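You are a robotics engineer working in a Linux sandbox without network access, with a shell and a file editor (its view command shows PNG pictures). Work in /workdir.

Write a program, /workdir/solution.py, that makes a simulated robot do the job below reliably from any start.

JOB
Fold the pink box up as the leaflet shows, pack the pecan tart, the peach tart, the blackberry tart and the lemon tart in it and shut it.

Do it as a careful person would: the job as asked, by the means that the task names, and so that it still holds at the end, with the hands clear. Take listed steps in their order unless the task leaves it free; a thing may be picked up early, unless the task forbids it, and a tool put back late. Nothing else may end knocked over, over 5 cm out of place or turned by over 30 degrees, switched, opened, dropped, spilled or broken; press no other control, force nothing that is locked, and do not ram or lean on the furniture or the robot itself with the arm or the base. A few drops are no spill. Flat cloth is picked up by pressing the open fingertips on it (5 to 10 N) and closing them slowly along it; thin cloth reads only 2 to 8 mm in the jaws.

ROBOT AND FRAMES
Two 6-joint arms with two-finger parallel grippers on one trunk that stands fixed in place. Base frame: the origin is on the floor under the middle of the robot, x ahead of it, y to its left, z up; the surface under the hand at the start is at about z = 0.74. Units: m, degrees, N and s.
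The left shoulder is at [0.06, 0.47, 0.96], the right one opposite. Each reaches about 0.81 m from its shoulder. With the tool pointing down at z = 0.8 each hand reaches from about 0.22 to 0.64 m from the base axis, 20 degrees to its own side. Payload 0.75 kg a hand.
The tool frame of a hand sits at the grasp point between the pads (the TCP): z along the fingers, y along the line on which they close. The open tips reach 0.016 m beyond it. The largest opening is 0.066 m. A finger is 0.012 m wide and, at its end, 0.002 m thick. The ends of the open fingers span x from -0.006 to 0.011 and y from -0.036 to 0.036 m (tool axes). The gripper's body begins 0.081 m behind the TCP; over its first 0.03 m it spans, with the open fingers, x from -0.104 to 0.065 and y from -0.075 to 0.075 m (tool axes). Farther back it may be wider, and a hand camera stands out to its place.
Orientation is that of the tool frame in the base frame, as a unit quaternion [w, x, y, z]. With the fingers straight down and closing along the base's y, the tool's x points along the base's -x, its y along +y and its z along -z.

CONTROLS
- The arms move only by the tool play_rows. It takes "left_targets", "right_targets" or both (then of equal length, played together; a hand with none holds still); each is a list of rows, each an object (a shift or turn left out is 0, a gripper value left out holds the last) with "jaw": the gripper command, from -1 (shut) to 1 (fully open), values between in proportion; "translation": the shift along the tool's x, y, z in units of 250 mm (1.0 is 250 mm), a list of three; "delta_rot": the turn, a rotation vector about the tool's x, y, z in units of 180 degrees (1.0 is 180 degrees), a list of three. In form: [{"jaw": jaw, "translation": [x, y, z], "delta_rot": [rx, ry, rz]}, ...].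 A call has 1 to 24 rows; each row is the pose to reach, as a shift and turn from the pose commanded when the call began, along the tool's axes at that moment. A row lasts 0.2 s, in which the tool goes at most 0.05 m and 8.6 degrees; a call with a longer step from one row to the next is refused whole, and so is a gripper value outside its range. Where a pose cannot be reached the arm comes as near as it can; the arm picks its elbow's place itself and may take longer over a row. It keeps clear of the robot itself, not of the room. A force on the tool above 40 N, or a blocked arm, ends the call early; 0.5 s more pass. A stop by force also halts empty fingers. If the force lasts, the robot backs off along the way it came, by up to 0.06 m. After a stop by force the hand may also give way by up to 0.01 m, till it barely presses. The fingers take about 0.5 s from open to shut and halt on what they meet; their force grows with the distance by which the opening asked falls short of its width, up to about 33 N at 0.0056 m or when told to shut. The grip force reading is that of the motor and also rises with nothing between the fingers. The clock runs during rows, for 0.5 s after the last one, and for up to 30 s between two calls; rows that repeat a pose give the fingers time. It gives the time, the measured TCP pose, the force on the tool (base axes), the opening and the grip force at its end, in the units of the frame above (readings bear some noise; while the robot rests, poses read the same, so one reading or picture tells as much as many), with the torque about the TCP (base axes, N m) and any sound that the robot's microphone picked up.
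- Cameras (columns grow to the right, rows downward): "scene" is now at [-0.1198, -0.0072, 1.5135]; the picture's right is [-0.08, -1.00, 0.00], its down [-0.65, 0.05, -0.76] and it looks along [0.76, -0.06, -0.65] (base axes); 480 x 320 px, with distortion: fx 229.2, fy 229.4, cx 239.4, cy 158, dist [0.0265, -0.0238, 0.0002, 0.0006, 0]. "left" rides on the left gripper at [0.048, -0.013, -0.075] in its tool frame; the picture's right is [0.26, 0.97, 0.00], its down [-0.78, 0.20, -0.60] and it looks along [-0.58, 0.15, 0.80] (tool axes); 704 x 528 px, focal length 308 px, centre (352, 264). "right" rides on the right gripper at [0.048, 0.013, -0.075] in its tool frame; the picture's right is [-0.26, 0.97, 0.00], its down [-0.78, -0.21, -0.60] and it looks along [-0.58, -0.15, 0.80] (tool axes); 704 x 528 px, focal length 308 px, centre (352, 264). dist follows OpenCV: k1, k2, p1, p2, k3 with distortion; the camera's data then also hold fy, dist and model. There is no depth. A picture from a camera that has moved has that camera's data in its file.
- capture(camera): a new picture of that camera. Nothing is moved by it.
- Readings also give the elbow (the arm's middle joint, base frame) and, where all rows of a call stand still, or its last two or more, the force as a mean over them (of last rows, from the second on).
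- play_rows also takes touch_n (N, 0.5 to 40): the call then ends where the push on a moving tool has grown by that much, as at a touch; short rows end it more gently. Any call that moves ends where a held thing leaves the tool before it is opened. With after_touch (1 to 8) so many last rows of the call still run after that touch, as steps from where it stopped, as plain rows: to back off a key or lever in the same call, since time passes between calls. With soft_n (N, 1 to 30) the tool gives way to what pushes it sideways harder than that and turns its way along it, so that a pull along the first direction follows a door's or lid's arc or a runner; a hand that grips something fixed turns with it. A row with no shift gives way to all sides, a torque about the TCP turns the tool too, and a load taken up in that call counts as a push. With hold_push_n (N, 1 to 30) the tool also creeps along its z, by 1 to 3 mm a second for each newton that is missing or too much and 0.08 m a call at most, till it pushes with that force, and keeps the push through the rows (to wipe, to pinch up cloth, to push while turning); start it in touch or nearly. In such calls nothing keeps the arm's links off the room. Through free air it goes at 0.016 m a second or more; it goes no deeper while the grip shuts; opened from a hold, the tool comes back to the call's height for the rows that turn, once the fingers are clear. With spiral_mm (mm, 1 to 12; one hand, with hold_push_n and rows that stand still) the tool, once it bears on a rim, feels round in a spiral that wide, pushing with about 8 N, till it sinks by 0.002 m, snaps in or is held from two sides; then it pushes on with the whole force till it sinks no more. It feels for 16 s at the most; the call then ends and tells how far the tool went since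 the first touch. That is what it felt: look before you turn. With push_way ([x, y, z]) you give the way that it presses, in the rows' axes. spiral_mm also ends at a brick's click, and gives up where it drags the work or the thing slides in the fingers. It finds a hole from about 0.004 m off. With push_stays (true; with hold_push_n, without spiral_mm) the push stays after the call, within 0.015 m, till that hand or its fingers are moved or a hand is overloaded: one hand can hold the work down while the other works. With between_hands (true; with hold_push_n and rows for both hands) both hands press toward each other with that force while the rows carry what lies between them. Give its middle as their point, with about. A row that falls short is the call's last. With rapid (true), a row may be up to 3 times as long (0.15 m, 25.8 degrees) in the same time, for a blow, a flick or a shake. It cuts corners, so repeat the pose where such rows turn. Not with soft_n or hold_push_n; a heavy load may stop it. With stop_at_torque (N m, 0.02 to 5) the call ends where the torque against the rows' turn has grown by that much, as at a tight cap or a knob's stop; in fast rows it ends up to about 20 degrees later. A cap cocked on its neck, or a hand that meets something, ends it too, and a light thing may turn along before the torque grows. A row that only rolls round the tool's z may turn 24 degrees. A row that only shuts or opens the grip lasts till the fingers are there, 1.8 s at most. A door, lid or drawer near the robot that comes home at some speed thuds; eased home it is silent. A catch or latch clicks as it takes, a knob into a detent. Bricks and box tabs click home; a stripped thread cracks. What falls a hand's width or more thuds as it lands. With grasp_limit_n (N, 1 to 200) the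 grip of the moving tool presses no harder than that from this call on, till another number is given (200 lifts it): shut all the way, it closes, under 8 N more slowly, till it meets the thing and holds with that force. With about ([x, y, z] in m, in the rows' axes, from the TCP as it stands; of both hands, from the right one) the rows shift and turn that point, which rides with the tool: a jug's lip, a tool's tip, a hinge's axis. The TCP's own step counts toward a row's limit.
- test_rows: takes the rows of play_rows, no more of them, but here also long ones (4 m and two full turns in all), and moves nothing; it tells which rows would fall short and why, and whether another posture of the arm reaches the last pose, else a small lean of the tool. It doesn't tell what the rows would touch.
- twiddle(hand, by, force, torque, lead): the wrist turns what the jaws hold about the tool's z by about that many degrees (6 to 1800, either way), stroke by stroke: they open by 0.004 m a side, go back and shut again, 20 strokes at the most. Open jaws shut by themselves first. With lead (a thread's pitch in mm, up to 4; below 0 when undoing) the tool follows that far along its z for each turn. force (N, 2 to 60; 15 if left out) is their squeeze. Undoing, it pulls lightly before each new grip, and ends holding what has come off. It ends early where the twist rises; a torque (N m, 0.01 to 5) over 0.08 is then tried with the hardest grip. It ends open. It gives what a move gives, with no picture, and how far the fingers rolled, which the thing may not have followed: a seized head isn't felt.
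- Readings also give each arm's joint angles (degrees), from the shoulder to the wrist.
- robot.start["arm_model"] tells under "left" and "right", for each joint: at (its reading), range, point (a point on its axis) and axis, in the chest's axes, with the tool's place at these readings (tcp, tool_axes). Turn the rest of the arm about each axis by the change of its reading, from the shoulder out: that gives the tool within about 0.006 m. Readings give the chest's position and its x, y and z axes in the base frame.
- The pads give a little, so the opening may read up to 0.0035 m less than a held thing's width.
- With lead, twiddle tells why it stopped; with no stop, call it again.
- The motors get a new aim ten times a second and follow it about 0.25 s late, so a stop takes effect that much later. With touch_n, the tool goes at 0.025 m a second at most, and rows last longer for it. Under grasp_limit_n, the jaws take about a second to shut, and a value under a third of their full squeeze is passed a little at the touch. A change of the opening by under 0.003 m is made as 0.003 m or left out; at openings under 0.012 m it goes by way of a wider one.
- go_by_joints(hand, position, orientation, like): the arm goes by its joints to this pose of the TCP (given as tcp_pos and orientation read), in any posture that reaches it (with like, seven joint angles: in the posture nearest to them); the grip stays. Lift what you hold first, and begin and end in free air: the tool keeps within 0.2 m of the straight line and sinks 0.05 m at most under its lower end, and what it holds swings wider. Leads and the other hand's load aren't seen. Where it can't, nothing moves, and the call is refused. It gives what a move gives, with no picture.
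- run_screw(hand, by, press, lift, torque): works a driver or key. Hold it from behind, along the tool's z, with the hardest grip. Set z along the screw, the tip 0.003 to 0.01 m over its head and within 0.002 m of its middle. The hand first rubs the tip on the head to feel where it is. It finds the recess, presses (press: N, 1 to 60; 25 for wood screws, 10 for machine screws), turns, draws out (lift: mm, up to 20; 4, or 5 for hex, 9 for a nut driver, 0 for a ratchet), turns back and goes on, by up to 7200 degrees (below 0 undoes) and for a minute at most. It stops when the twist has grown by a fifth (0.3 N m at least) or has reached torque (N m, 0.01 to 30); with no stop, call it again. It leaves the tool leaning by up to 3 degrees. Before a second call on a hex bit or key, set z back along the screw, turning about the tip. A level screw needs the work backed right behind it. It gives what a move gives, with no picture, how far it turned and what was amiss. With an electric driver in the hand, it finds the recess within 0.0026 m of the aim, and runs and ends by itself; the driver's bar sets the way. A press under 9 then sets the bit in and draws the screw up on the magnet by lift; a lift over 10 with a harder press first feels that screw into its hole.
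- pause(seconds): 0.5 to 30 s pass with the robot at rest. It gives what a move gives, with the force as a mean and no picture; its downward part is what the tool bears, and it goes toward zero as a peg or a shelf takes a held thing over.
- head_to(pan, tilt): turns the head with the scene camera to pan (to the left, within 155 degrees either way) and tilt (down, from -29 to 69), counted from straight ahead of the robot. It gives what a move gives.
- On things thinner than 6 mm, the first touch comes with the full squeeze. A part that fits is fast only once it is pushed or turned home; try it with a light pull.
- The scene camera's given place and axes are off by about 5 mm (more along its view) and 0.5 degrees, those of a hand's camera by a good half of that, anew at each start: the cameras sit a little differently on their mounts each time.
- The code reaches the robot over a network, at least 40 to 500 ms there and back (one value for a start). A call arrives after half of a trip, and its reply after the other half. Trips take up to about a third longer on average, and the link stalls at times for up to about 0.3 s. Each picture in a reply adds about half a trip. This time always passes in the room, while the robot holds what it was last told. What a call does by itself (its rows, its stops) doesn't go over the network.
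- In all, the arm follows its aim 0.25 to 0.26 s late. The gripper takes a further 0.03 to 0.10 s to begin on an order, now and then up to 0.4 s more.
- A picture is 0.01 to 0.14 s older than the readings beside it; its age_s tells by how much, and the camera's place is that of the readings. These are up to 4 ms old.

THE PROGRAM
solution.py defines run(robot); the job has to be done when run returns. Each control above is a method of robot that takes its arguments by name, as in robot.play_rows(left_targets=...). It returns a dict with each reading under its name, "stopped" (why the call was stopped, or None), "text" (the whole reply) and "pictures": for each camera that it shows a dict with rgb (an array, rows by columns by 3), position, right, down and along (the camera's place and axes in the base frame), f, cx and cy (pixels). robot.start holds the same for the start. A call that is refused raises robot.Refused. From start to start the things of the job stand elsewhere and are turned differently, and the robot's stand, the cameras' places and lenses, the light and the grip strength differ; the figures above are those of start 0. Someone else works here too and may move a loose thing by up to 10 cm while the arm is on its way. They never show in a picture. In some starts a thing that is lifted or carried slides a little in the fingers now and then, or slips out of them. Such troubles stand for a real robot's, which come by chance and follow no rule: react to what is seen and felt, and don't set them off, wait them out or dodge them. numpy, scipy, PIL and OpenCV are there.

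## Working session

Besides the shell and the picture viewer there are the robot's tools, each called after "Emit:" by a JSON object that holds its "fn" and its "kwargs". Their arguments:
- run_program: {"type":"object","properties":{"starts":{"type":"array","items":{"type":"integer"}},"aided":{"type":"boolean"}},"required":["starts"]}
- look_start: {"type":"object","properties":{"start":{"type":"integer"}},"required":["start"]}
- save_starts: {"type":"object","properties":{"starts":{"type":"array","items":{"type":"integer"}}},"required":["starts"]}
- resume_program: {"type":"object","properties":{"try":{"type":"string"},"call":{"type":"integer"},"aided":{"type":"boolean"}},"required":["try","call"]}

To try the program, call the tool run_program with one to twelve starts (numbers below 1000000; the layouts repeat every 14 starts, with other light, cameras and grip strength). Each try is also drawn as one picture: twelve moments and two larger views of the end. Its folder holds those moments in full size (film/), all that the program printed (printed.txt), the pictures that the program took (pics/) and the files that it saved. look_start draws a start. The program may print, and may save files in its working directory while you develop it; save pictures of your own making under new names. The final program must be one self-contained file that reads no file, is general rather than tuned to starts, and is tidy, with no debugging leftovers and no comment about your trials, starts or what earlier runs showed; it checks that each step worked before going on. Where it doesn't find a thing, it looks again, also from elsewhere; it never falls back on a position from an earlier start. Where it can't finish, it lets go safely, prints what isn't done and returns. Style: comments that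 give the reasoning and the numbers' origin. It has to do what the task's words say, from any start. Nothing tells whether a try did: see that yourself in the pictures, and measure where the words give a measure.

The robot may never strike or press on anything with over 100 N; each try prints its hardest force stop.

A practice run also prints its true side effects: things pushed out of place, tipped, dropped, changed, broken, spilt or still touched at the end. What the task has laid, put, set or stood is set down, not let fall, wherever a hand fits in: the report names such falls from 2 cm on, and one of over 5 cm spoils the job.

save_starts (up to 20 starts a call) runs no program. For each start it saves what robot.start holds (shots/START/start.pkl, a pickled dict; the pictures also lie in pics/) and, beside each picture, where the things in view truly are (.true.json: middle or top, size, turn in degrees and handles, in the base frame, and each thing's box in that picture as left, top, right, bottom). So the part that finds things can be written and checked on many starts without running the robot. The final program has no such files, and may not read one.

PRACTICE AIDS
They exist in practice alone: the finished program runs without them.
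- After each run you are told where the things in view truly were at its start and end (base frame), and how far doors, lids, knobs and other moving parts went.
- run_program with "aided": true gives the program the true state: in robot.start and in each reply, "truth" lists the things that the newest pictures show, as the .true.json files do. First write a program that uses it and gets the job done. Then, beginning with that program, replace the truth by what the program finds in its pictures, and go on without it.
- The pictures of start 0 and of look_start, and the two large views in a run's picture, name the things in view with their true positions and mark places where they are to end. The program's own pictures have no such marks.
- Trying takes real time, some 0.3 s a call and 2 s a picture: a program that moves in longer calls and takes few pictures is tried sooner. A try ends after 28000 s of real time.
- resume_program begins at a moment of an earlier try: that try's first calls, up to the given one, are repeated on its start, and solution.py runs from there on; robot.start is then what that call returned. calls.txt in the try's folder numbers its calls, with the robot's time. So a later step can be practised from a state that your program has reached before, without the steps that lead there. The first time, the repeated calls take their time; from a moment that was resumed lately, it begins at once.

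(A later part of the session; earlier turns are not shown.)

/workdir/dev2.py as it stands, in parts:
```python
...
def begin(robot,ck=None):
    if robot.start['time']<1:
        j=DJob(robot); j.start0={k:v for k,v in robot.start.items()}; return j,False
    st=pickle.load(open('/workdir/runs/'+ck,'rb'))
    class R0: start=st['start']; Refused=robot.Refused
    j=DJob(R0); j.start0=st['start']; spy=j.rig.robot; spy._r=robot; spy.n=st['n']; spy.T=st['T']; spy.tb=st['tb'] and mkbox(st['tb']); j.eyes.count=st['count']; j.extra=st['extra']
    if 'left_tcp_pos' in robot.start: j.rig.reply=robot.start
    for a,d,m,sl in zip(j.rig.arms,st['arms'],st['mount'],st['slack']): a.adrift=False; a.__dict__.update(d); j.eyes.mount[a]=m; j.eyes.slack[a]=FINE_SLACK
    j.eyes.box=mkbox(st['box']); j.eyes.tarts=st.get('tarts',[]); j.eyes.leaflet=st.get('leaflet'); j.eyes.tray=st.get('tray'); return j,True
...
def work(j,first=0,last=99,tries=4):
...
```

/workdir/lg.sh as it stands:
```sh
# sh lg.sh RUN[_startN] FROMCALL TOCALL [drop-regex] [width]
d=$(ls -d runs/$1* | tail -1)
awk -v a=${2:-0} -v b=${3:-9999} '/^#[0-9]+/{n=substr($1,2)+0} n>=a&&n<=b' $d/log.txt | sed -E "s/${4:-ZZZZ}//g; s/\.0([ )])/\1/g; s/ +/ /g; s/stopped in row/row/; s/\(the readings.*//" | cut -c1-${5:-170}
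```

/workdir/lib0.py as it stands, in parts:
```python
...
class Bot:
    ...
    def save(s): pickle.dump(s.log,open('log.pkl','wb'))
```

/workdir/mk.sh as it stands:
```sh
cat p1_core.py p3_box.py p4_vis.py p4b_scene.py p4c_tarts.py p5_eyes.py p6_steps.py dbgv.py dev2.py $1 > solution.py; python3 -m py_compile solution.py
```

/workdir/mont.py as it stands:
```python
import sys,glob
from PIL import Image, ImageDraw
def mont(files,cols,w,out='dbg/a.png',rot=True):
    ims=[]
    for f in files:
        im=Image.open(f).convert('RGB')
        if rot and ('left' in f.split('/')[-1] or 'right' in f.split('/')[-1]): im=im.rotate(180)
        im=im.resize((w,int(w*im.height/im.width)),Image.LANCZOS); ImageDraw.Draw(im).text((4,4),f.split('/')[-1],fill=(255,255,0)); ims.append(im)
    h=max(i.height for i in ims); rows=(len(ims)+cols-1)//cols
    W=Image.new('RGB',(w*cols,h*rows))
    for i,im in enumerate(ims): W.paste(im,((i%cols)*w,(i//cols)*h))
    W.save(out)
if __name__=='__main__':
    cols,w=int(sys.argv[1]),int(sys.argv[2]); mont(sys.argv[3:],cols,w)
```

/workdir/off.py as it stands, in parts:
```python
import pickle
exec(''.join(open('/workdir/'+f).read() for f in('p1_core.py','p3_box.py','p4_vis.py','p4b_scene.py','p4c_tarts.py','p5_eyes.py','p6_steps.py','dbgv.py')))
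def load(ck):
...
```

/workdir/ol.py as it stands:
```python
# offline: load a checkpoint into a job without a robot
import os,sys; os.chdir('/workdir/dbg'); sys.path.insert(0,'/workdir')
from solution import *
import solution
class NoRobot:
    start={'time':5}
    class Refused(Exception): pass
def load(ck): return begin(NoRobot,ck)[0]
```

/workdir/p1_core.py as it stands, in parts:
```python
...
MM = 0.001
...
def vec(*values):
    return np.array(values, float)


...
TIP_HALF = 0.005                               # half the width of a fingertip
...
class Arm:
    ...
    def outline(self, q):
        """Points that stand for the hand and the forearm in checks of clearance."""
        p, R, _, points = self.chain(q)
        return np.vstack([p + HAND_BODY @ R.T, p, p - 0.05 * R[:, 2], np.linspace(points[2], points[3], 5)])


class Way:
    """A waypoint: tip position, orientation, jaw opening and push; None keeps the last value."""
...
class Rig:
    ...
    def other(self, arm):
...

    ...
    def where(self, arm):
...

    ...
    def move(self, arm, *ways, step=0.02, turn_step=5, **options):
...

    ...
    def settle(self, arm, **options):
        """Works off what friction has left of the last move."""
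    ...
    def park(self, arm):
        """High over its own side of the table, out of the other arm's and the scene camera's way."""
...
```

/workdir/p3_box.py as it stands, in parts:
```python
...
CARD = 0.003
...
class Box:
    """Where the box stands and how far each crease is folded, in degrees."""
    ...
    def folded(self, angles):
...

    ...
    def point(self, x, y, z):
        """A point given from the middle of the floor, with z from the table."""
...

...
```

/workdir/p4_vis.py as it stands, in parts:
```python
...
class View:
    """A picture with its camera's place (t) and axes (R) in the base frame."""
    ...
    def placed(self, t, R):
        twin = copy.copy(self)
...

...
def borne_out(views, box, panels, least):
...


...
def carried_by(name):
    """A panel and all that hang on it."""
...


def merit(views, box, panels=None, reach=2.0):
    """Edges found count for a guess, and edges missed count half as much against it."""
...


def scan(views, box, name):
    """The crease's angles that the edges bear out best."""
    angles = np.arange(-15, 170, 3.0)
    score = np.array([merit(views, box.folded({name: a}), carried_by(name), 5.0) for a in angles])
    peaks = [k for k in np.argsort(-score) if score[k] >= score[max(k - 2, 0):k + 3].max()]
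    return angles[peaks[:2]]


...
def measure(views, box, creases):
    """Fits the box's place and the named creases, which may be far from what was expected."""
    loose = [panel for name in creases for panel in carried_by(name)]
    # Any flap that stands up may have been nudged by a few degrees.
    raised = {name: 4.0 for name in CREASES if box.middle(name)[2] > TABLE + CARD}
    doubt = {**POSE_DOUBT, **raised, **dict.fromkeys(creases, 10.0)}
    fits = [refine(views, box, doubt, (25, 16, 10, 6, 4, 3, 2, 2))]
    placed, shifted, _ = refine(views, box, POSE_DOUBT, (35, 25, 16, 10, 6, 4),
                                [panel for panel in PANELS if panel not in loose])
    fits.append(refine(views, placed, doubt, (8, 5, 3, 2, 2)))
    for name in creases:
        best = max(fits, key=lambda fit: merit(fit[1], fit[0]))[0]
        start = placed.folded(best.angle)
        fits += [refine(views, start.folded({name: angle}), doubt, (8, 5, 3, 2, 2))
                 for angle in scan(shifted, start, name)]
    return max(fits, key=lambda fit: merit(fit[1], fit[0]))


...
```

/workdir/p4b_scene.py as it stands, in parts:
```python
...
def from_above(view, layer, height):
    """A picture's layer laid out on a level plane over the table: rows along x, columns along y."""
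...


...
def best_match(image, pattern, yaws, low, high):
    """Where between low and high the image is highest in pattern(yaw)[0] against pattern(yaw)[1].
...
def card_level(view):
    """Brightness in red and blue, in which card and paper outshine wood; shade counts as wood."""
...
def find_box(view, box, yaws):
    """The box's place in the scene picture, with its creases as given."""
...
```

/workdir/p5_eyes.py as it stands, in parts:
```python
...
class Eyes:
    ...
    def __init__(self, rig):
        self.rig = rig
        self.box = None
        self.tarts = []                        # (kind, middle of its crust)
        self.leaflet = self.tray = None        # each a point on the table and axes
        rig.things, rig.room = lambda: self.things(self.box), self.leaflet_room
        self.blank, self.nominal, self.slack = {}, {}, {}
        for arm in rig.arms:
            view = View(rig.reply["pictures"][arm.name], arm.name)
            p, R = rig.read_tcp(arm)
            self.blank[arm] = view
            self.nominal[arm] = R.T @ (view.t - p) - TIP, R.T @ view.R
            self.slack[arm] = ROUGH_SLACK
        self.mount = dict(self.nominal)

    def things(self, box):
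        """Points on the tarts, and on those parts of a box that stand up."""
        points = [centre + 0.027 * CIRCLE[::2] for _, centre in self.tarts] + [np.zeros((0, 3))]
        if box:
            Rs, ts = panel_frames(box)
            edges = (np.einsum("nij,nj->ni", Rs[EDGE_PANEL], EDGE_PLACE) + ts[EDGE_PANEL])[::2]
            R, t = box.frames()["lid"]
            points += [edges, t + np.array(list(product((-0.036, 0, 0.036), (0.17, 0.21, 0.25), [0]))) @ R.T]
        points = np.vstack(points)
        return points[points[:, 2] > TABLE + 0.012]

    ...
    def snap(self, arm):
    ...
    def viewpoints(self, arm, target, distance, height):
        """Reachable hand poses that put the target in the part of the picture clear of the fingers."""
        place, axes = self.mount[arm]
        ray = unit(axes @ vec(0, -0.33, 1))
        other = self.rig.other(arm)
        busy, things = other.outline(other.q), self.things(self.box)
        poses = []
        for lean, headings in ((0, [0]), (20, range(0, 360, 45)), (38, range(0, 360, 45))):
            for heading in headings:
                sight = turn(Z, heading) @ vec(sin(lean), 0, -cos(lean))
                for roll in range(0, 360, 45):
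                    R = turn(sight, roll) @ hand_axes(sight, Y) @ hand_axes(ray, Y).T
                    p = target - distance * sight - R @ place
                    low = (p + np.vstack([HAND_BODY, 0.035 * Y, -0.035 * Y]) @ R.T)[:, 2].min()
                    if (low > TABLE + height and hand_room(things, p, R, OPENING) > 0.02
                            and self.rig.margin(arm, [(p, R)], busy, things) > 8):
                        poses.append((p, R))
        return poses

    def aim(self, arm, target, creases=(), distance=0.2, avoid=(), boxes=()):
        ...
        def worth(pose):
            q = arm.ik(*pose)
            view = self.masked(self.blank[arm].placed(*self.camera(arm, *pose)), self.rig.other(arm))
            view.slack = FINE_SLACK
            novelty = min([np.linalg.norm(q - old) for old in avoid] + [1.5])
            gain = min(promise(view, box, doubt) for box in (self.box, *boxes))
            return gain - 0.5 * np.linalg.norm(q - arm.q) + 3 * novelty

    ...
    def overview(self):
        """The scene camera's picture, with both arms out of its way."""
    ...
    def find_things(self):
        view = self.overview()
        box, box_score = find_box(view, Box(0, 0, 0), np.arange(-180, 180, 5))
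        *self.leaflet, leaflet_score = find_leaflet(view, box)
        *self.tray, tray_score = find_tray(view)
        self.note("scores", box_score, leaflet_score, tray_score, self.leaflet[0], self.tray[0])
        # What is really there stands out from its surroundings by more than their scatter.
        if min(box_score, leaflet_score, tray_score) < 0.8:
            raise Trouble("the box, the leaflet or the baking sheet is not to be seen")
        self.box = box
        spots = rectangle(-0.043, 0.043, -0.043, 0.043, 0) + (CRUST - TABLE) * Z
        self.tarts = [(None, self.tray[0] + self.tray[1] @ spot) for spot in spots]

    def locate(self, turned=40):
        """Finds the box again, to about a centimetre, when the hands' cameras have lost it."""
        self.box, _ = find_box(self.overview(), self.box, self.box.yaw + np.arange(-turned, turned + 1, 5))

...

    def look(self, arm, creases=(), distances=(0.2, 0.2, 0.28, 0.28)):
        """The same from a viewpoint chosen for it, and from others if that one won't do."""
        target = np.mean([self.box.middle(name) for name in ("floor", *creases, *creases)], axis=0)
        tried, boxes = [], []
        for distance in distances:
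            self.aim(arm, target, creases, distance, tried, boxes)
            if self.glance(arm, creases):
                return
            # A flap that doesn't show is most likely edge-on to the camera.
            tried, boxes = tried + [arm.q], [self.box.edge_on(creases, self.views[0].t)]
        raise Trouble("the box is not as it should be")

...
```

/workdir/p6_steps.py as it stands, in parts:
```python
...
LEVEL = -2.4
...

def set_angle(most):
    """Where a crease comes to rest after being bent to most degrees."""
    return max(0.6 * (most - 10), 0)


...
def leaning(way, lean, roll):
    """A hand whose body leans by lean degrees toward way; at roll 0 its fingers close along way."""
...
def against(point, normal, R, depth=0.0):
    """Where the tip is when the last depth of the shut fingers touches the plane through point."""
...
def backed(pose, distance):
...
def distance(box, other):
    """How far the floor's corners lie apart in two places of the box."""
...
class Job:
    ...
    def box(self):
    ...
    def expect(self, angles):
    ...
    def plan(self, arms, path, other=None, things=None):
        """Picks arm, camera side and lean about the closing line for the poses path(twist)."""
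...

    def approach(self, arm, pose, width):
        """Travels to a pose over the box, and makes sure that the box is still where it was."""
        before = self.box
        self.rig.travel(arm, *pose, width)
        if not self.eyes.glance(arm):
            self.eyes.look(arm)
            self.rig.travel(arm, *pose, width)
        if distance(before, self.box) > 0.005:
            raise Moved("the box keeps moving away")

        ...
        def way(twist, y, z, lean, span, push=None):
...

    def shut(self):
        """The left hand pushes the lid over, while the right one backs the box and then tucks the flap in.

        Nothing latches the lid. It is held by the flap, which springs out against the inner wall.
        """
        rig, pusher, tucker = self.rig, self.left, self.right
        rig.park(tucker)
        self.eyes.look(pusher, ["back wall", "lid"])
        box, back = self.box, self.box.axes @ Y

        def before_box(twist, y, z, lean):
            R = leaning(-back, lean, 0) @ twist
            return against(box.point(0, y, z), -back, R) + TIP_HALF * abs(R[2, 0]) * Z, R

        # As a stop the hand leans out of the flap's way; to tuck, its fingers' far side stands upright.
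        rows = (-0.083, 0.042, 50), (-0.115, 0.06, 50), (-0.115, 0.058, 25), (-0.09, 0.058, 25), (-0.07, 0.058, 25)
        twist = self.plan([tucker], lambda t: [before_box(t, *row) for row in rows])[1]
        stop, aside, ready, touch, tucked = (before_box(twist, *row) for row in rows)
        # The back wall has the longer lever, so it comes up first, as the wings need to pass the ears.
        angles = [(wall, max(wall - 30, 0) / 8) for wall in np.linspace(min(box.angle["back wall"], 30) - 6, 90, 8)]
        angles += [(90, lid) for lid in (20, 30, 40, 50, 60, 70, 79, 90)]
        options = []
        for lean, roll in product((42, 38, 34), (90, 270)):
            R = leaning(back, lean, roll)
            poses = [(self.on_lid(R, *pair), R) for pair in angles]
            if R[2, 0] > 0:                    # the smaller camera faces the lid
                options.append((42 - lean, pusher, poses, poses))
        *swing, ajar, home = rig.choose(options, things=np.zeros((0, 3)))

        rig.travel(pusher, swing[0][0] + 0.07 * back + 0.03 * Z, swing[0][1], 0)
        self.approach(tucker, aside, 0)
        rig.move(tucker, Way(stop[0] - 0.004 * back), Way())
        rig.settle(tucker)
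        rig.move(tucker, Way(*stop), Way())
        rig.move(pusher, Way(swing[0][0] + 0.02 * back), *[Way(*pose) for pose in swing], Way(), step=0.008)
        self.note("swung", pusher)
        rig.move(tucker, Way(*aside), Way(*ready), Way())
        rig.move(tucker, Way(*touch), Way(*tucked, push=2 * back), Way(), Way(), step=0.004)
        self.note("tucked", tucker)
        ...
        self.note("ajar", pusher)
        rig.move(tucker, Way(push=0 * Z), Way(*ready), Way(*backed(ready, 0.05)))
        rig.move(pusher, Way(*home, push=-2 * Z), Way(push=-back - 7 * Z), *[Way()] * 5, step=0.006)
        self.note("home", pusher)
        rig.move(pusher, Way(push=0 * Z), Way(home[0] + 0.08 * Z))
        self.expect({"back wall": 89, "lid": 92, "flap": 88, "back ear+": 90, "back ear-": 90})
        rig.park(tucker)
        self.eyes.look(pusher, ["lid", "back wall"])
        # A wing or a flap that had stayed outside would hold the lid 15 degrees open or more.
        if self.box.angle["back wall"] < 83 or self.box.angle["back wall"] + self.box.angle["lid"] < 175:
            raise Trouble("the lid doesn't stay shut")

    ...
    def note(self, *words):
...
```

```bash
cd /workdir && sed -n 1,75p p4b_scene.py; python3 mont.py 3 400 runs/082_start2/v08[567]_left.png runs/082_start3/v09[012]_left.png
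```

```text
# ---------------------------------------------------------------- the table from above

CELL = 0.004
GRID_CORNER, GRID_SHAPE = vec(-0.1, -0.8), (300, 400)
STENCIL = 100                                  # cells from a stencil's middle to its border
LEAFLET_HALF = 0.21                            # half the leaflet's width, as seen from above


def grid_cells():
    return np.indices(GRID_SHAPE).reshape(2, -1).T * CELL + GRID_CORNER


def from_above(view, layer, height):
    """A picture's layer laid out on a level plane over the table: rows along x, columns along y."""
    cells = grid_cells()
    pixels, _ = view.project(np.c_[cells, np.full(len(cells), TABLE + height)])
    return view.sample(layer, pixels).reshape(GRID_SHAPE)


def stencil(shapes):
    """Paints (outline, value) pairs in their order; outlines are in m from the stencil's middle."""
    image = np.zeros((2 * STENCIL + 1,) * 2, "u1")
    for outline, value in shapes:
        cv2.fillPoly(image, [((outline[:, 1::-1] / CELL + STENCIL) * 16).astype("i4")], value, shift=4)
    return image


def rim(image, cells):
    """A band round all that is painted."""
    return (cv2.dilate(image, cv2.getStructuringElement(cv2.MORPH_ELLIPSE, (2 * cells + 1,) * 2)) > 0) & (image == 0)


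def rectangle(x0, x1, y0, y1, yaw):
    return np.array([(x0, y0, 0), (x1, y0, 0), (x1, y1, 0), (x0, y1, 0)]) @ turn(Z, yaw).T


def best_match(image, pattern, yaws, low, high):
    """Where between low and high the image is highest in pattern(yaw)[0] against pattern(yaw)[1].

    Returns the contrast, in units of the scatter within both regions, and x, y and yaw.
    """
    cells = grid_cells()
    allowed = ((cells > low) & (cells < high)).all(1)
    best = (-np.inf,)
    for yaw in yaws:
        means, scatter = [], 0.05 ** 2
        for region in pattern(yaw):
            kernel = region.astype("f4") / max(region.sum(), 1)
            means.append(cv2.filter2D(image, -1, kernel))
            scatter = scatter + cv2.filter2D(image ** 2, -1, kernel) - means[-1] ** 2
        score = np.where(allowed, ((means[0] - means[1]) / np.sqrt(scatter)).ravel(), -np.inf)
        best = max(best, (score.max(), *cells[score.argmax()], yaw))
    return best


def card_level(view):
    """Brightness in red and blue, in which card and paper outshine wood; shade counts as wood."""
    level = from_above(view, view.light, CARD)
    return np.maximum(level, np.percentile(level[110:170, 120:320], 35))


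def find_box(view, box, yaws):
    """The box's place in the scene picture, with its creases as given."""
    def pattern(yaw):
        shapes = []
        for name, (R, t) in box.copy(yaw=yaw).frames().items():
            corners = np.c_[PANELS[name][1], np.zeros(len(PANELS[name][1]))] @ R.T + t
            cast = view.t + (corners - view.t) * (view.t[2] - TABLE - CARD) / (view.t[2] - corners[:, 2:])
            # Only faces that look upward are sure to be bright.
            shapes.append((corners[:, 2].mean(), cast - box.point(0, 0, 0), 2 if abs(R[2, 2]) > 0.8 else 1))
        image = stencil(shape[1:] for shape in sorted(shapes, key=lambda shape: shape[0]))
        return image == 2, rim(image, 5)
```

View /workdir/dbg/a.png

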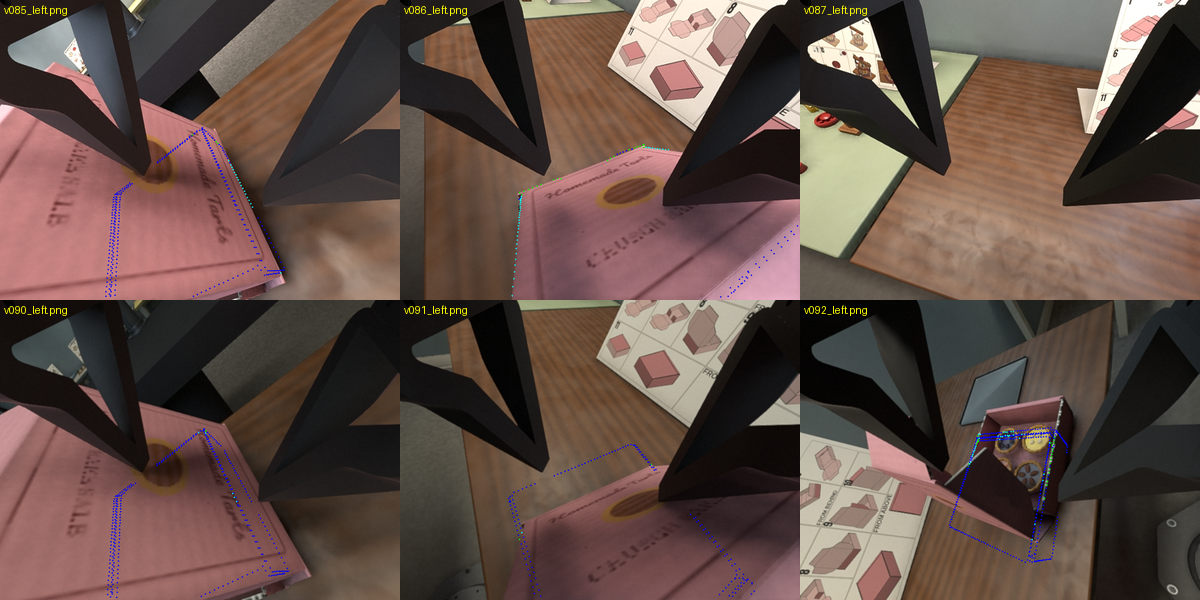

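```bash
cd /workdir && sed -n 75,114p p4b_scene.py && python3 - <<'E'
s=open('p6_steps.py').read()
def rep(a,b,n=1):
    global s
    assert s.count(a)>=1,a
    s=s.replace(a,b)
rep('''    def approach(self, arm, pose, width):''','''    def approach(self, arm, pose, width, within=0.005):''')
rep("if distance(before, self.box) > 0.005:","if distance(before, self.box) > within:")
old=s[s.index("        def before_box(twist"):s.index("        # The back wall has the longer lever")]
new='''        def tucker_poses(twist):
            poses = [(self.box.point(0, y * MM, z * MM), leaning(-back, lean, 0) @ twist) for y, z, lean in TUCK]
            return [(against(p, -back, R) + TIP_HALF * abs(R[2, 0]) * Z, R) for p, R in poses]

        twist = self.plan([tucker], tucker_poses)[1]
'''
s=s.replace(old,new)
old=s[s.index("        self.approach(tucker, aside, 0)"):s.index("        # A wing or a flap that had stayed outside")]
new='''        # Each hand goes by its own camera, and the two differ by some millimetres.
        self.approach(tucker, tucker_poses(twist)[1], 0, within=0.012)
        stop, aside, ready, *tuck = tucker_poses(twist)
        rig.move(tucker, Way(stop[0] - 0.004 * back), Way())
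        rig.settle(tucker)
        rig.move(tucker, Way(*stop), Way())
        self.eyes.lid_loose = True
        rig.move(pusher, Way(swing[0][0] + 0.02 * back), *[Way(*pose) for pose in swing], Way(), step=0.008)
        self.note("swung", pusher)
        rig.move(tucker, Way(*aside), Way(*ready), Way())
        rig.move(tucker, *[Way(*pose) for pose in tuck], Way(push=2 * back), Way(), Way(), step=0.004)
        self.note("tucked", tucker)
        tucked = (rig.where(tucker)[0] - tuck[-1][0]) @ back > -0.006
        if tucked:
            rig.move(pusher, Way(*ajar), Way(), step=0.006)
            self.note("ajar", pusher)
        rig.move(tucker, Way(push=0 * Z), Way(*backed(tuck[-1], 0.02)), Way(*ready), Way(*backed(ready, 0.04)))
        if tucked:
            rig.move(pusher, Way(*home, push=-2 * Z), Way(push=-back - 7 * Z), *[Way()] * 5, step=0.006)
            self.note("home", pusher)
        # The finger leaves the way it came, so that a lid that springs up follows it gently.
        rig.move(pusher, Way(push=0 * Z), *[Way(*pose) for pose in swing[:4:-1]], Way(*backed(swing[5], 0.04)))
        self.expect({"back wall": 89, "lid": 92, "flap": 88, "back ear+": 90, "back ear-": 90})
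        rig.park(pusher)
        self.eyes.look(tucker, distances=(0.28,) * 4)
        if self.box.angle["lid"] > 80:
            self.eyes.look(tucker, ["back wall", "lid"])
'''
s=s.replace(old,new)
rep('''        rig.park(tucker)
        self.eyes.look(pusher, ["back wall", "lid"])
''','''        rig.park(tucker)
        self.eyes.look(pusher, ["back wall", "lid"])
        if self.is_shut():
            return
''')
rep('''        # A wing or a flap that had stayed outside would hold the lid 15 degrees open or more.
        if self.box.angle["back wall"] < 83 or self.box.angle["back wall"] + self.box.angle["lid"] < 175:
''','''        if not self.is_shut():
''')
rep('''    def shut(self):''','''    def is_shut(self):
        """A wing or a flap that had stayed outside would hold the lid 15 degrees open or more."""
        return self.box.angle["back wall"] > 82 and self.box.angle["back wall"] + self.box.angle["lid"] > 175

    def shut(self):''')
rep('''

def set_angle(most):''','''# The fingertip's y, z and lean for shutting. As a stop for the box the hand leans out of the flap's
# way. Then, with its far side upright, it takes the flap in on an arc and ends 8 mm over the wall.
TUCK = [(-83, 42, 50), (-115, 60, 50), (-115, 110, 25), (-90, 88, 25), (-73, 71, 25), (-69, 62, 25)]


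def set_angle(most):''')
open('p6_steps.py','w').write(s)

s=open('p5_eyes.py').read()
rep('''        rig.things, rig.room = lambda: self.things(self.box), self.leaflet_room
''','''        self.lid_loose = False                 # the lid was swung, and may stand at any height
        rig.things = lambda: np.vstack([self.things(box) for box in self.cases()])
        rig.room = self.leaflet_room
''')
rep('''    def things(self, box):''','''    def cases(self):
        """The ways in which the box may be folded."""
        if not self.lid_loose:
            return [self.box]
        return [self.box.folded({"back wall": wall, "lid": lid, "flap": flap})
                for wall, lid, flap in ((89, 92, 88), (85, 55, 60), (55, 50, 60), (35, 15, 60))]

    def things(self, box):''')
rep("other.outline(other.q), self.things(self.box)","other.outline(other.q), self.rig.things()")
rep("for box in (self.box, *boxes))","for box in (*self.cases(), *boxes))")
old=s[s.index("    def locate(self"):s.index("    def look(self")]
new='''    def locate(self):
        """Finds the box again, to about a centimetre, when the hands' cameras have lost it."""
        view, yaws = self.overview(), self.box.yaw + np.arange(-40, 41, 5)
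        self.box = max((find_box(view, box, yaws, 0.16) for box in self.cases()), key=lambda found: found[1])[0]

    def glance(self, arm, creases=()):
        """Measures the box's place and the named creases from where the hand is; tells whether it could."""
        view = self.snap(arm)
        creases = list(dict.fromkeys([*creases, *["back wall", "lid"] * self.lid_loose]))
        for _ in range(2):
            box, self.views, self.doubt = best_fit([measure([view], case, creases) for case in self.cases()])
            if not borne_out(self.views, box, None, 25):
                return False
            unsure = [name for name in creases if not borne_out(self.views, box, carried_by(name), 8)]
            self.box = box.folded({name: self.box.angle[name] for name in unsure})
            if not unsure:
                self.lid_loose = False
                return True
        return False

'''
s=s.replace(old,new)
open('p5_eyes.py','w').write(s)
s=open('p4_vis.py').read()
rep("best = max(fits, key=lambda fit: merit(fit[1], fit[0]))[0]\n        start = placed.folded(best.angle)","start = placed.folded(best_fit(fits)[0].angle)")
rep("    return max(fits, key=lambda fit: merit(fit[1], fit[0]))\n","    return best_fit(fits)\n")
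rep('''def scan(views''','''def best_fit(fits):
    return max(fits, key=lambda fit: merit(fit[1], fit[0]))


def scan(views''')
open('p4_vis.py','w').write(s)
E
```

```text
    level = card_level(view)
    _, x, y, yaw = best_match(level, pattern, yaws, (0.2, -0.3), (0.65, 0.6))
    score, x, y, yaw = best_match(level, pattern, yaw + np.arange(-4, 4.1), (x - 0.03, y - 0.03), (x + 0.03, y + 0.03))
    return box.copy(x=x, y=y, yaw=wrap(yaw)), score


def find_leaflet(view, box):
    """The middle of the leaflet's foot, and the way it faces: a white sheet behind the flat blank."""
    def pattern(yaw):
        sheet = stencil([(rectangle(0, 0.2, -LEAFLET_HALF, LEAFLET_HALF, yaw), 1)])
        front = stencil([(rectangle(-0.03, 0.06, -0.27, 0.27, yaw), 1)]) > 0
        return front & (sheet > 0), front & rim(sheet, 6)

    level = card_level(view)
    blank = stencil([(np.c_[outline, np.zeros(len(outline))] @ box.axes.T, 1) for _, outline in PANELS.values()])
    rows, columns = np.nonzero(cv2.dilate(blank, np.ones((5, 5), "u1")))
    row, column = np.round((vec(box.x, box.y) - GRID_CORNER) / CELL).astype(int) - STENCIL
    level[rows + row, columns + column] = level.min()
    score, x, y, yaw = best_match(level, pattern, range(-30, 31, 3), (0.45, -0.3), (0.85, 0.5))
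    return vec(x, y, TABLE), turn(Z, yaw), score


def find_tray(view):
    """The baking sheet's middle and axes: four warm spots, 82 by 90 mm apart, on grey, on warm wood."""
    def places(yaw):
        return rectangle(-0.041, 0.041, -0.045, 0.045, yaw)

    def pattern(yaw):
        image = stencil([(rectangle(-0.085, 0.085, -0.095, 0.095, yaw), 1)]
                        + [(place + radius * CIRCLE, value) for radius, value in ((0.036, 2), (0.024, 3))
                           for place in places(yaw)])
        return (image == 3) | rim(image, 3), image == 1

    warmth = np.log((view.smooth[..., 0] + 12) / (view.smooth[..., 2] + 12))
    score, x, y, yaw = best_match(from_above(view, warmth, 0.015), pattern, range(0, 180, 6), (0.25, -0.6), (0.8, 0.1))
    return vec(x, y, TABLE), turn(Z, yaw), score


CIRCLE = np.array([turn(Z, angle) @ X for angle in range(0, 360, 10)])
```

```bash
cd /workdir && python3 - <<'E'
def rep(a,b,n=1):
    global s
    assert s.count(a)>=1,a
    s=s.replace(a,b)
s=open('p6_steps.py').read()
rep('''        if self.box.angle["lid"] > 80:
            self.eyes.look(tucker, ["back wall", "lid"])
''','')
open('p6_steps.py','w').write(s)
s=open('p4b_scene.py').read()
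rep('''def find_box(view, box, yaws):
    """The box's place in the scene picture, with its creases as given."""''','''def find_box(view, box, yaws, reach):
    """The box's place in the scene picture, within reach of the given one and with its creases as given."""''')
rep('''    _, x, y, yaw = best_match(level, pattern, yaws, (0.2, -0.3), (0.65, 0.6))
    score, x, y, yaw = best_match(level, pattern, yaw + np.arange(-4, 4.1), (x - 0.03, y - 0.03), (x + 0.03, y + 0.03))
''','''    place = vec(box.x, box.y)
    _, *place, yaw = best_match(level, pattern, yaws, place - reach, place + reach)
    score, x, y, yaw = best_match(level, pattern, yaw + np.arange(-4, 4.1), vec(*place) - 0.03, vec(*place) + 0.03)
''')
open('p4b_scene.py','w').write(s)
s=open('p5_eyes.py').read()
rep("find_box(view, Box(0, 0, 0), np.arange(-180, 180, 5))","find_box(view, Box(0.425, 0.15, 0), np.arange(-180, 180, 5), vec(0.225, 0.45))")
open('p5_eyes.py','w').write(s)
E
cat > e2.py <<'E'
def main(robot):
    j,done=begin(robot,'082_start3/ck_8.pkl')
    good=list(TUCK); TUCK[3:]=[(-112,88,25),(-112,71,25),(-112,62,25)]
    rec=j.recover
    def recover(): TUCK[:]=good; rec()
    j.recover=recover
    work(j,9)
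E
cat > e3.py <<'E'
def main(robot):
    j,done=begin(robot,'082_start2/ck_8.pkl'); work(j,9)
E
sh mk.sh e3.py
```

```text
(no output)
```

Emit:
{"fn": "resume_program", "kwargs": {"try": "082_start2", "call": 452, "aided": true}}

```text
start 2: the program ran to its end; ended at 1245 s after 89 calls; force stops 0; side effects: none; picture: runs/083_start2/film.png
truly, at the start (base frame, m): pink box middle [0.366, 0.053, 0.741], turned -15.0 degrees; pecan tart middle [0.362, -0.354, 0.755], turned -2.0 degrees; pink box inside top [0.366, 0.055, 0.743], turned -15.0 degrees; peach tart middle [0.444, -0.356, 0.755], turned 35.0 degrees; blackberry tart middle [0.365, -0.264, 0.755], turned 72.0 degrees; lemon tart middle [0.447, -0.266, 0.755], turned 109.0 degrees; pink box left front ear middle [0.239, -0.024, 0.741], turned to -0.0 degrees (shut 90.0, open 0.0); pink box front wall middle [0.338, -0.05, 0.741], turned to -0.0 degrees (shut 90.0, open 0.0); pink box wall top middle [0.33, -0.078, 0.741], turned to -0.0 degrees (shut 90.0, open 0.0); pink box inner wall middle [0.323, -0.106, 0.741], turned to 0.0 degrees (shut 90.0, open 0.0); pink box left side middle [0.267, 0.08, 0.741], turned to -0.0 degrees (shut 90.0, open 0.0); small baking sheet middle [0.405, -0.31, 0.744], turned -2.0 degrees; pink box right front ear middle [0.436, -0.077, 0.741], turned to -0.0 degrees (shut 90.0, open 0.0); pink box right side middle [0.464, 0.026, 0.741], turned to -0.0 degrees (shut 90.0, open 0.0); pink box left back ear middle [0.295, 0.183, 0.741], turned to 0.0 degrees (shut 90.0, open 0.0); pink box back wall middle [0.394, 0.157, 0.741], turned to -0.0 degrees (shut 90.0, open 0.0)
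truly, at the end (base frame, m): pink box middle [0.442, -0.049, 0.741], turned -13.0 degrees; pecan tart middle [0.419, -0.019, 0.754], turned 121.0 degrees; pink box inside top [0.442, -0.047, 0.743], turned -13.0 degrees; peach tart middle [0.48, -0.032, 0.754], turned -144.0 degrees; blackberry tart middle [0.464, -0.092, 0.754], turned 163.0 degrees; lemon tart middle [0.404, -0.076, 0.754], turned 108.0 degrees; small baking sheet middle [0.405, -0.31, 0.744], turned -2.0 degrees; pink box wall top middle [0.424, -0.125, 0.793], turned to 81.6 degrees (shut 90.0, open 0.0); pink box front wall middle [0.423, -0.128, 0.767], turned to 89.5 degrees (shut 90.0, open 0.0); pink box inner wall middle [0.425, -0.121, 0.768], turned to 97.5 degrees (shut 90.0, open 0.0); pink box left lid wing middle [0.389, 0.044, 0.855], turned to 89.9 degrees (shut 90.0, open 0.0); pink box lid middle [0.464, 0.047, 0.856], turned to 50.5 degrees (shut 90.0, open 0.0); pink box lid flap middle [0.458, 0.023, 0.95], turned to 12.2 degrees (shut 90.0, open 0.0)
truly, parts that move: pink box left front ear turns from 90 (shut) to 0 (open) degrees: -0 at the start, -16.1 to 148.4 on the way, 89.6 at the end; pink box front wall turns from 90 (shut) to 0 (open) degrees: -0 at the start, -0 to 90.6 on the way, 89.5 at the end; pink box wall top turns from 90 (shut) to 0 (open) degrees: -0 at the start, -0 to 98.7 on the way, 81.6 at the end; pink box inner wall turns from 90 (shut) to 0 (open) degrees: 0 at the start, 0 to 111.2 on the way, 97.5 at the end; pink box left side turns from 90 (shut) to 0 (open) degrees: -0 at the start, -0 to 142.1 on the way, 91.5 at the end; pink box right front ear turns from 90 (shut) to 0 (open) degrees: -0 at the start, -19.5 to 157.8 on the way, 89.6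 at the end; pink box right side turns from 90 (shut) to 0 (open) degrees: -0 at the start, -0 to 143.4 on the way, 91.5 at the end; pink box left back ear turns from 90 (shut) to 0 (open) degrees: 0 at the start, -16 to 147.7 on the way, 88.4 at the end
```

```bash
cd /workdir; D='(S|FE|BE)[+-]=(8|9)[0-9]|(FW|WT|IW)=[-0-9]+'; sh lg.sh 083 0 999 "$D" 170 | head -22; sh mk.sh e2.py
```

```text
LOOK79 (419.8 -40.2 0.5) BW=24 LID=2 sup 182/204 sd 0.8 1.1 | true (419 -42 0) BW=26 LID=-1
LOOK80 (422.1 -36.7 -0.2) sup 119/193 sd | true (420 -42 -1) 
#466 swung L e[ 3.4 1.8 -0.2] F[-6 6 3] w0 (420 -41 -1) LID=69 W+=89 W-=90 FL=61
#468 tucked R e[-0.1 3.3 2.3] F[-5 -4 2] w0.6 (420 -28 -1) LID=78 W+=89 W-=90 FL=80
#469 ajar L e[ 4.4 -2.2 12.3] F[-8 12 13] w0 (423 -30 -1) LID=73 W+=89 W-=90 FL=86
#471 home L e[ 3.1 -0.9 2.5] F[-5 6 10] w0 (423 -30 -1) LID=88 W+=89 W-=90 FL=11
LOOK81 (424.9 -26.3 -1) sup 290/357 sd | true (423 -30 -1) 
TROUBLE #475 shut the lid : the lid doesn't stay shut @ shut
#476 state (423 -30 -1) LID=51 W-=90 FL=34
LOOK82 FAILED (424.9 -26.3 -1) sup 0/0 sd | true (423 -30 -1) 
LOOK83 (424.7 -28.1 -1.2) sup 247/319 sd | true (423 -30 -1) 
LOOK84 FAILED (425.2 -28.2 -1) BW=52 LID=49 W+=88 W-=89 FL=60 sup 128/164 sd 0.8 0.5 10 10 0.8 0.9 0.8 7.1 6.8 1.8 2.1 2.1 0.6 10 | true (423 -30 -1) BW=51 LID=51 W+=89 W
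LOOK85 FAILED (426 -28.8 -0.8) BW=52 LID=48 W+=87 W-=88 FL=60 sup 132/181 sd 0.8 0.6 1 10 0.8 0.9 0.9 7.1 6.7 1.6 2 2 0.6 10 | true (423 -30 -1) BW=51 LID=51 W+=89 W-=90 
LOOK86 (424.8 -29.5 -1.2) BW=50 LID=52 sup 41/51 sd 0.8 1.1 | true (423 -30 -1) BW=51 LID=51
LOOK87 FAILED (424.8 -29.5 -1.2) sup 20/152 sd | true (423 -30 -1) 
LOOK88 (424.3 -25.8 -0.9) sup 165/249 sd | true (423 -30 -1) 
#501 swung L e[47.4 18.8 45.1] F[-8 20 27] w0 (462 -48 -20) BE-=118 LID=56 W+=85 W-=85 FL=34
#503 tucked R e[ 3.3 -7.8 -4.4] F[-10 -14 0] w0 (461 -48 -19) BE-=112 BW=82 LID=59 W+=94 W-=94 FL=49
LOOK89 FAILED (424.3 -25.8 -0.9) sup 18/263 sd | true (442 -49 -13) 
LOOK90 FAILED (424.3 -25.8 -0.9) sup 18/233 sd | true (442 -49 -13) 
LOOK91 FAILED (424.3 -25.8 -0.9) sup 15/216 sd | true (442 -49 -13) 
LOOK92 FAILED (424.3 -25.8 -0.9) sup 18/204 sd | true (442 -49 -13) 
```

Emit:
{"fn": "resume_program", "kwargs": {"try": "082_start3", "call": 501, "aided": true}}

```text
start 3: the program ran to its end; ended at 1466 s after 98 calls; force stops 2, the hardest at 40 N; side effects: none; picture: runs/084_start3/film.png
truly, at the start (base frame, m): pink box middle [0.469, 0.258, 0.741], turned 24.0 degrees; pecan tart middle [0.511, -0.235, 0.755], turned -88.0 degrees; pink box inside top [0.468, 0.26, 0.743], turned 24.0 degrees; peach tart middle [0.514, -0.317, 0.755], turned -51.0 degrees; blackberry tart middle [0.601, -0.231, 0.755], turned -14.0 degrees; lemon tart middle [0.604, -0.313, 0.755], turned 23.0 degrees; small baking sheet middle [0.558, -0.274, 0.744], turned -88.0 degrees; pink box left front ear middle [0.419, 0.119, 0.741], turned to -0.0 degrees (shut 90.0, open 0.0); pink box left side middle [0.375, 0.217, 0.741], turned to -0.0 degrees (shut 90.0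, open 0.0); pink box front wall middle [0.512, 0.16, 0.741], turned to -0.0 degrees (shut 90.0, open 0.0); pink box wall top middle [0.524, 0.134, 0.741], turned to -0.0 degrees (shut 90.0, open 0.0); pink box left back ear middle [0.333, 0.315, 0.741], turned to 0.0 degrees (shut 90.0, open 0.0); pink box inner wall middle [0.535, 0.108, 0.741], turned to 0.0 degrees (shut 90.0, open 0.0)
truly, at the end (base frame, m): pink box middle [0.426, -0.025, 0.741], turned -6.0 degrees; pecan tart middle [0.397, 0.0, 0.754], turned -153.0 degrees; pink box inside top [0.426, -0.024, 0.743], turned -6.0 degrees; peach tart middle [0.458, -0.008, 0.754], turned -38.0 degrees; blackberry tart middle [0.454, -0.065, 0.754], turned -96.0 degrees; lemon tart middle [0.392, -0.059, 0.754], turned 46.0 degrees; small baking sheet middle [0.558, -0.274, 0.744], turned -88.0 degrees; pink box wall top middle [0.418, -0.103, 0.793], turned to 80.5 degrees (shut 90.0, open 0.0); pink box left lid wing middle [0.363, 0.06, 0.854], turned to 88.9 degrees (shut 90.0, open 0.0); pink box lid middle [0.437, 0.072, 0.855], turned to 52.7 degrees (shut 90.0, open 0.0); pink box front wall middle [0.417, -0.107, 0.767], turned to 89.5 degrees (shut 90.0, open 0.0); pink box lid flap middle [0.433, 0.038, 0.941], turned to 45.9 degrees (shut 90.0, open 0.0); pink box inner wall middle [0.418, -0.1, 0.768], turned to 98.6 degrees (shut 90.0, open 0.0); pink box back wall middle [0.437, 0.072, 0.761], turned to 49.8 degrees (shut 90.0, open 0.0)
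truly, parts that move: pink box left front ear turns from 90 (shut) to 0 (open) degrees: -0 at the start, -10.2 to 146.7 on the way, 89.6 at the end; pink box left side turns from 90 (shut) to 0 (open) degrees: -0 at the start, -0 to 139.5 on the way, 90.6 at the end; pink box front wall turns from 90 (shut) to 0 (open) degrees: -0 at the start, -0 to 90.5 on the way, 89.5 at the end; pink box wall top turns from 90 (shut) to 0 (open) degrees: -0 at the start, -0.1 to 97.5 on the way, 80.5 at the end; pink box left back ear turns from 90 (shut) to 0 (open) degrees: 0 at the start, -10.2 to 145.5 on the way, 87.6 at the end; pink box inner wall turns from 90 (shut) to 0 (open) degrees: 0 at the start, -0.1 to 112.8 on the way, 98.6 at the end; pink box back wall turns from 90 (shut) to 0 (open) degrees: -0 at the start, -0.7 to 90.5 on the way, 49.8 at the end; pink box left lid wing turns from 90 (shut) to 0 (open) degrees: 0 at the start, 0 to 158.8 on the way, 88.9 at the end
```

```bash
cd /workdir; D='(S|FE|BE)[+-]=(8|9)[0-9]|(FW|WT|IW)=[-0-9]+|sd [0-9. ]+'; sh lg.sh 084 0 999 "$D" 170 | head -40
```

```text
LOOK87 (417.3 -42.4 0.3) BW=22 LID=2 sup 166/206 | true (421 -43 0) BW=25 LID=-2
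LOOK88 (416.1 -42.6 0.1) sup 121/195 | true (421 -43 0) 
#514 swung L e[4.2 2.1 1.3] F[-5 7 3] w0 (421 -42 0) LID=68 W+=90 W-=90 FL=59
#516 tucked R e[-2.4 4.4 0.2] F[2 1 2] w0 (421 -42 0) LID=68 W+=90 W-=90 FL=59
#517 ajar L e[3.7 1.5 1.6] F[-6 8 3] w0 (421 -42 0) LID=77 W+=90 W-=90 FL=59
#519 home L e[3.9 1. 4.3] F[-2 4 10] w0 (422 -43 0) BW=90 LID=87 W+=90 W-=90 FL=23
LOOK89 (417.3 -42.3 0.5) sup 205/250 | true (422 -43 0) 
TROUBLE #523 shut the lid : the lid doesn't stay shut @ shut
#524 state (422 -43 0) LID=50 W+=90 W-=90 FL=44
LOOK90 FAILED (417.3 -42.3 0.5) sup 0/0 | true (422 -43 0) 
LOOK91 (419.2 -41.5 0.5) sup 233/328 | true (422 -43 0) 
LOOK92 FAILED (419.4 -43 0.3) BW=52 LID=48 W+=87 W-=91 FL=60 sup 166/228 | true (422 -43 0) BW=51 LID=50 W+=90 W-=90 FL=44
LOOK93 FAILED (418.3 -43.1 0.1) BW=52 LID=50 W+=87 W-=91 FL=60 sup 145/201 | true (422 -43 0) BW=51 LID=50 W+=90 W-=90 FL=44
LOOK94 FAILED (418.3 -43.1 0.1) BW=52 LID=50 sup 32/71 | true (422 -43 0) BW=51 LID=50
LOOK95 (418.2 -44.3 0.2) BW=50 LID=52 sup 26/38 | true (422 -43 0) BW=51 LID=50
LOOK96 FAILED (418.2 -44.3 0.2) sup 8/155 | true (422 -43 0) 
LOOK97 (417.2 -42.1 0.2) sup 153/220 | true (422 -43 0) 
#551 swung L e[ 0.1 -1. 1.2] F[-8 6 3] w0 (430 -41 -6) BW=86 LID=75 W+=89 W-=89 FL=44
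#553 tucked R e[-2. 5.3 2.4] F[-5 -4 2] w0 (427 -25 -7) BW=86 LID=78 W+=89 W-=89 FL=74
#554 ajar L e[ 1.2 -0.5 1.5] F[-5 5 3] w0 (427 -25 -7) BW=87 LID=83 W+=89 W-=89 FL=57
#556 home L e[ 0.9 -1.6 3.8] F[-3 4 10] w0 (427 -25 -7) BW=89 LID=89 W+=89 W-=89 FL=12
LOOK98 (422.9 -23.2 -6.6) sup 208/278 | true (427 -25 -7) 
TROUBLE #560 shut the lid : the lid doesn't stay shut @ shut
#561 state (427 -25 -7) LID=53 W+=89 W-=89 FL=33
LOOK99 FAILED (422.9 -23.2 -6.6) sup 0/0 | true (427 -25 -7) 
LOOK100 FAILED (422.9 -23.2 -6.6) sup 57/131 | true (427 -25 -7) 
LOOK101 FAILED (592 72 37.4) sup 0/159 | true (427 -25 -7) 
LOOK102 FAILED (592 72 37.4) sup 2/163 | true (426 -25 -6) 
LOOK103 FAILED (592 72 37.4) sup 0/57 | true (426 -25 -6) 
LOOK104 FAILED (592 72 37.4) sup 0/13 | true (426 -25 -6) 
TROUBLE #581 shut the lid : the box is not as it should be @ recover recover review follow look
#582 state (426 -25 -6) BW=50 LID=53 W+=89 W-=89 FL=46
LOOK105 FAILED (592 72 37.4) sup 0/0 | true (426 -25 -6) 
LOOK106 FAILED (592 72 37.4) sup 0/156 | true (426 -25 -6) 
LOOK107 FAILED (488 44 80.4) sup 1/214 | true (426 -25 -6) 
LOOK108 FAILED (488 44 80.4) sup 2/195 | true (426 -25 -6) 
LOOK109 FAILED (488 44 80.4) sup 6/255 | true (426 -25 -6) 
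LOOK110 FAILED (488 44 80.4) sup 16/310 | true (426 -25 -6) 
TROUBLE #596 shut the lid : the box is not as it should be @ recover recover review follow look
#597 state (426 -25 -6) BW=50 LID=53 W+=89 W-=89 FL=46
```

```bash
cd /workdir
ls runs/08[234]*/o*.pkl; cat > t13.py <<'E'
from ol import *
import glob
ims=[]
for f in ['084_start3/o5*','083_start2/o5*','082_start2/o49*','080_start1/o3*','082_start13/o0*','081_start12/o0*']:
    g=sorted(glob.glob('/workdir/runs/'+f))
    if not g: continue
    v=View.__new__(View); v.__dict__.update(pickle.load(open(g[0],'rb')))
    a=from_above(v,v.pink,CARD)[60:240,100:300][::-1,::-1]; b=card_level(v)[60:240,100:300][::-1,::-1]
    rgb=np.stack([from_above(v,v.smooth[...,k],CARD)[60:240,100:300][::-1,::-1] for k in range(3)],2)
    ims.append(np.vstack([rgb,np.repeat(np.clip((a+0.1)/0.3*255,0,255)[...,None],3,2),np.repeat(np.clip((b-4)/1.6*255,0,255)[...,None],3,2)]))
Image.fromarray(np.hstack(ims).astype('u1')).save('a.png')
E
python3 t13.py
```

```text
runs/082_start13/o005.pkl
runs/082_start2/o005.pkl
runs/082_start2/o496.pkl
runs/082_start2/o511.pkl
runs/082_start2/o526.pkl
runs/082_start3/o005.pkl
runs/082_start3/o542.pkl
runs/082_start3/o560.pkl
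runs/082_start3/o563.pkl
runs/082_start4/o005.pkl
runs/083_start2/o522.pkl
runs/083_start2/o540.pkl
runs/084_start3/o569.pkl
runs/084_start3/o588.pkl
```

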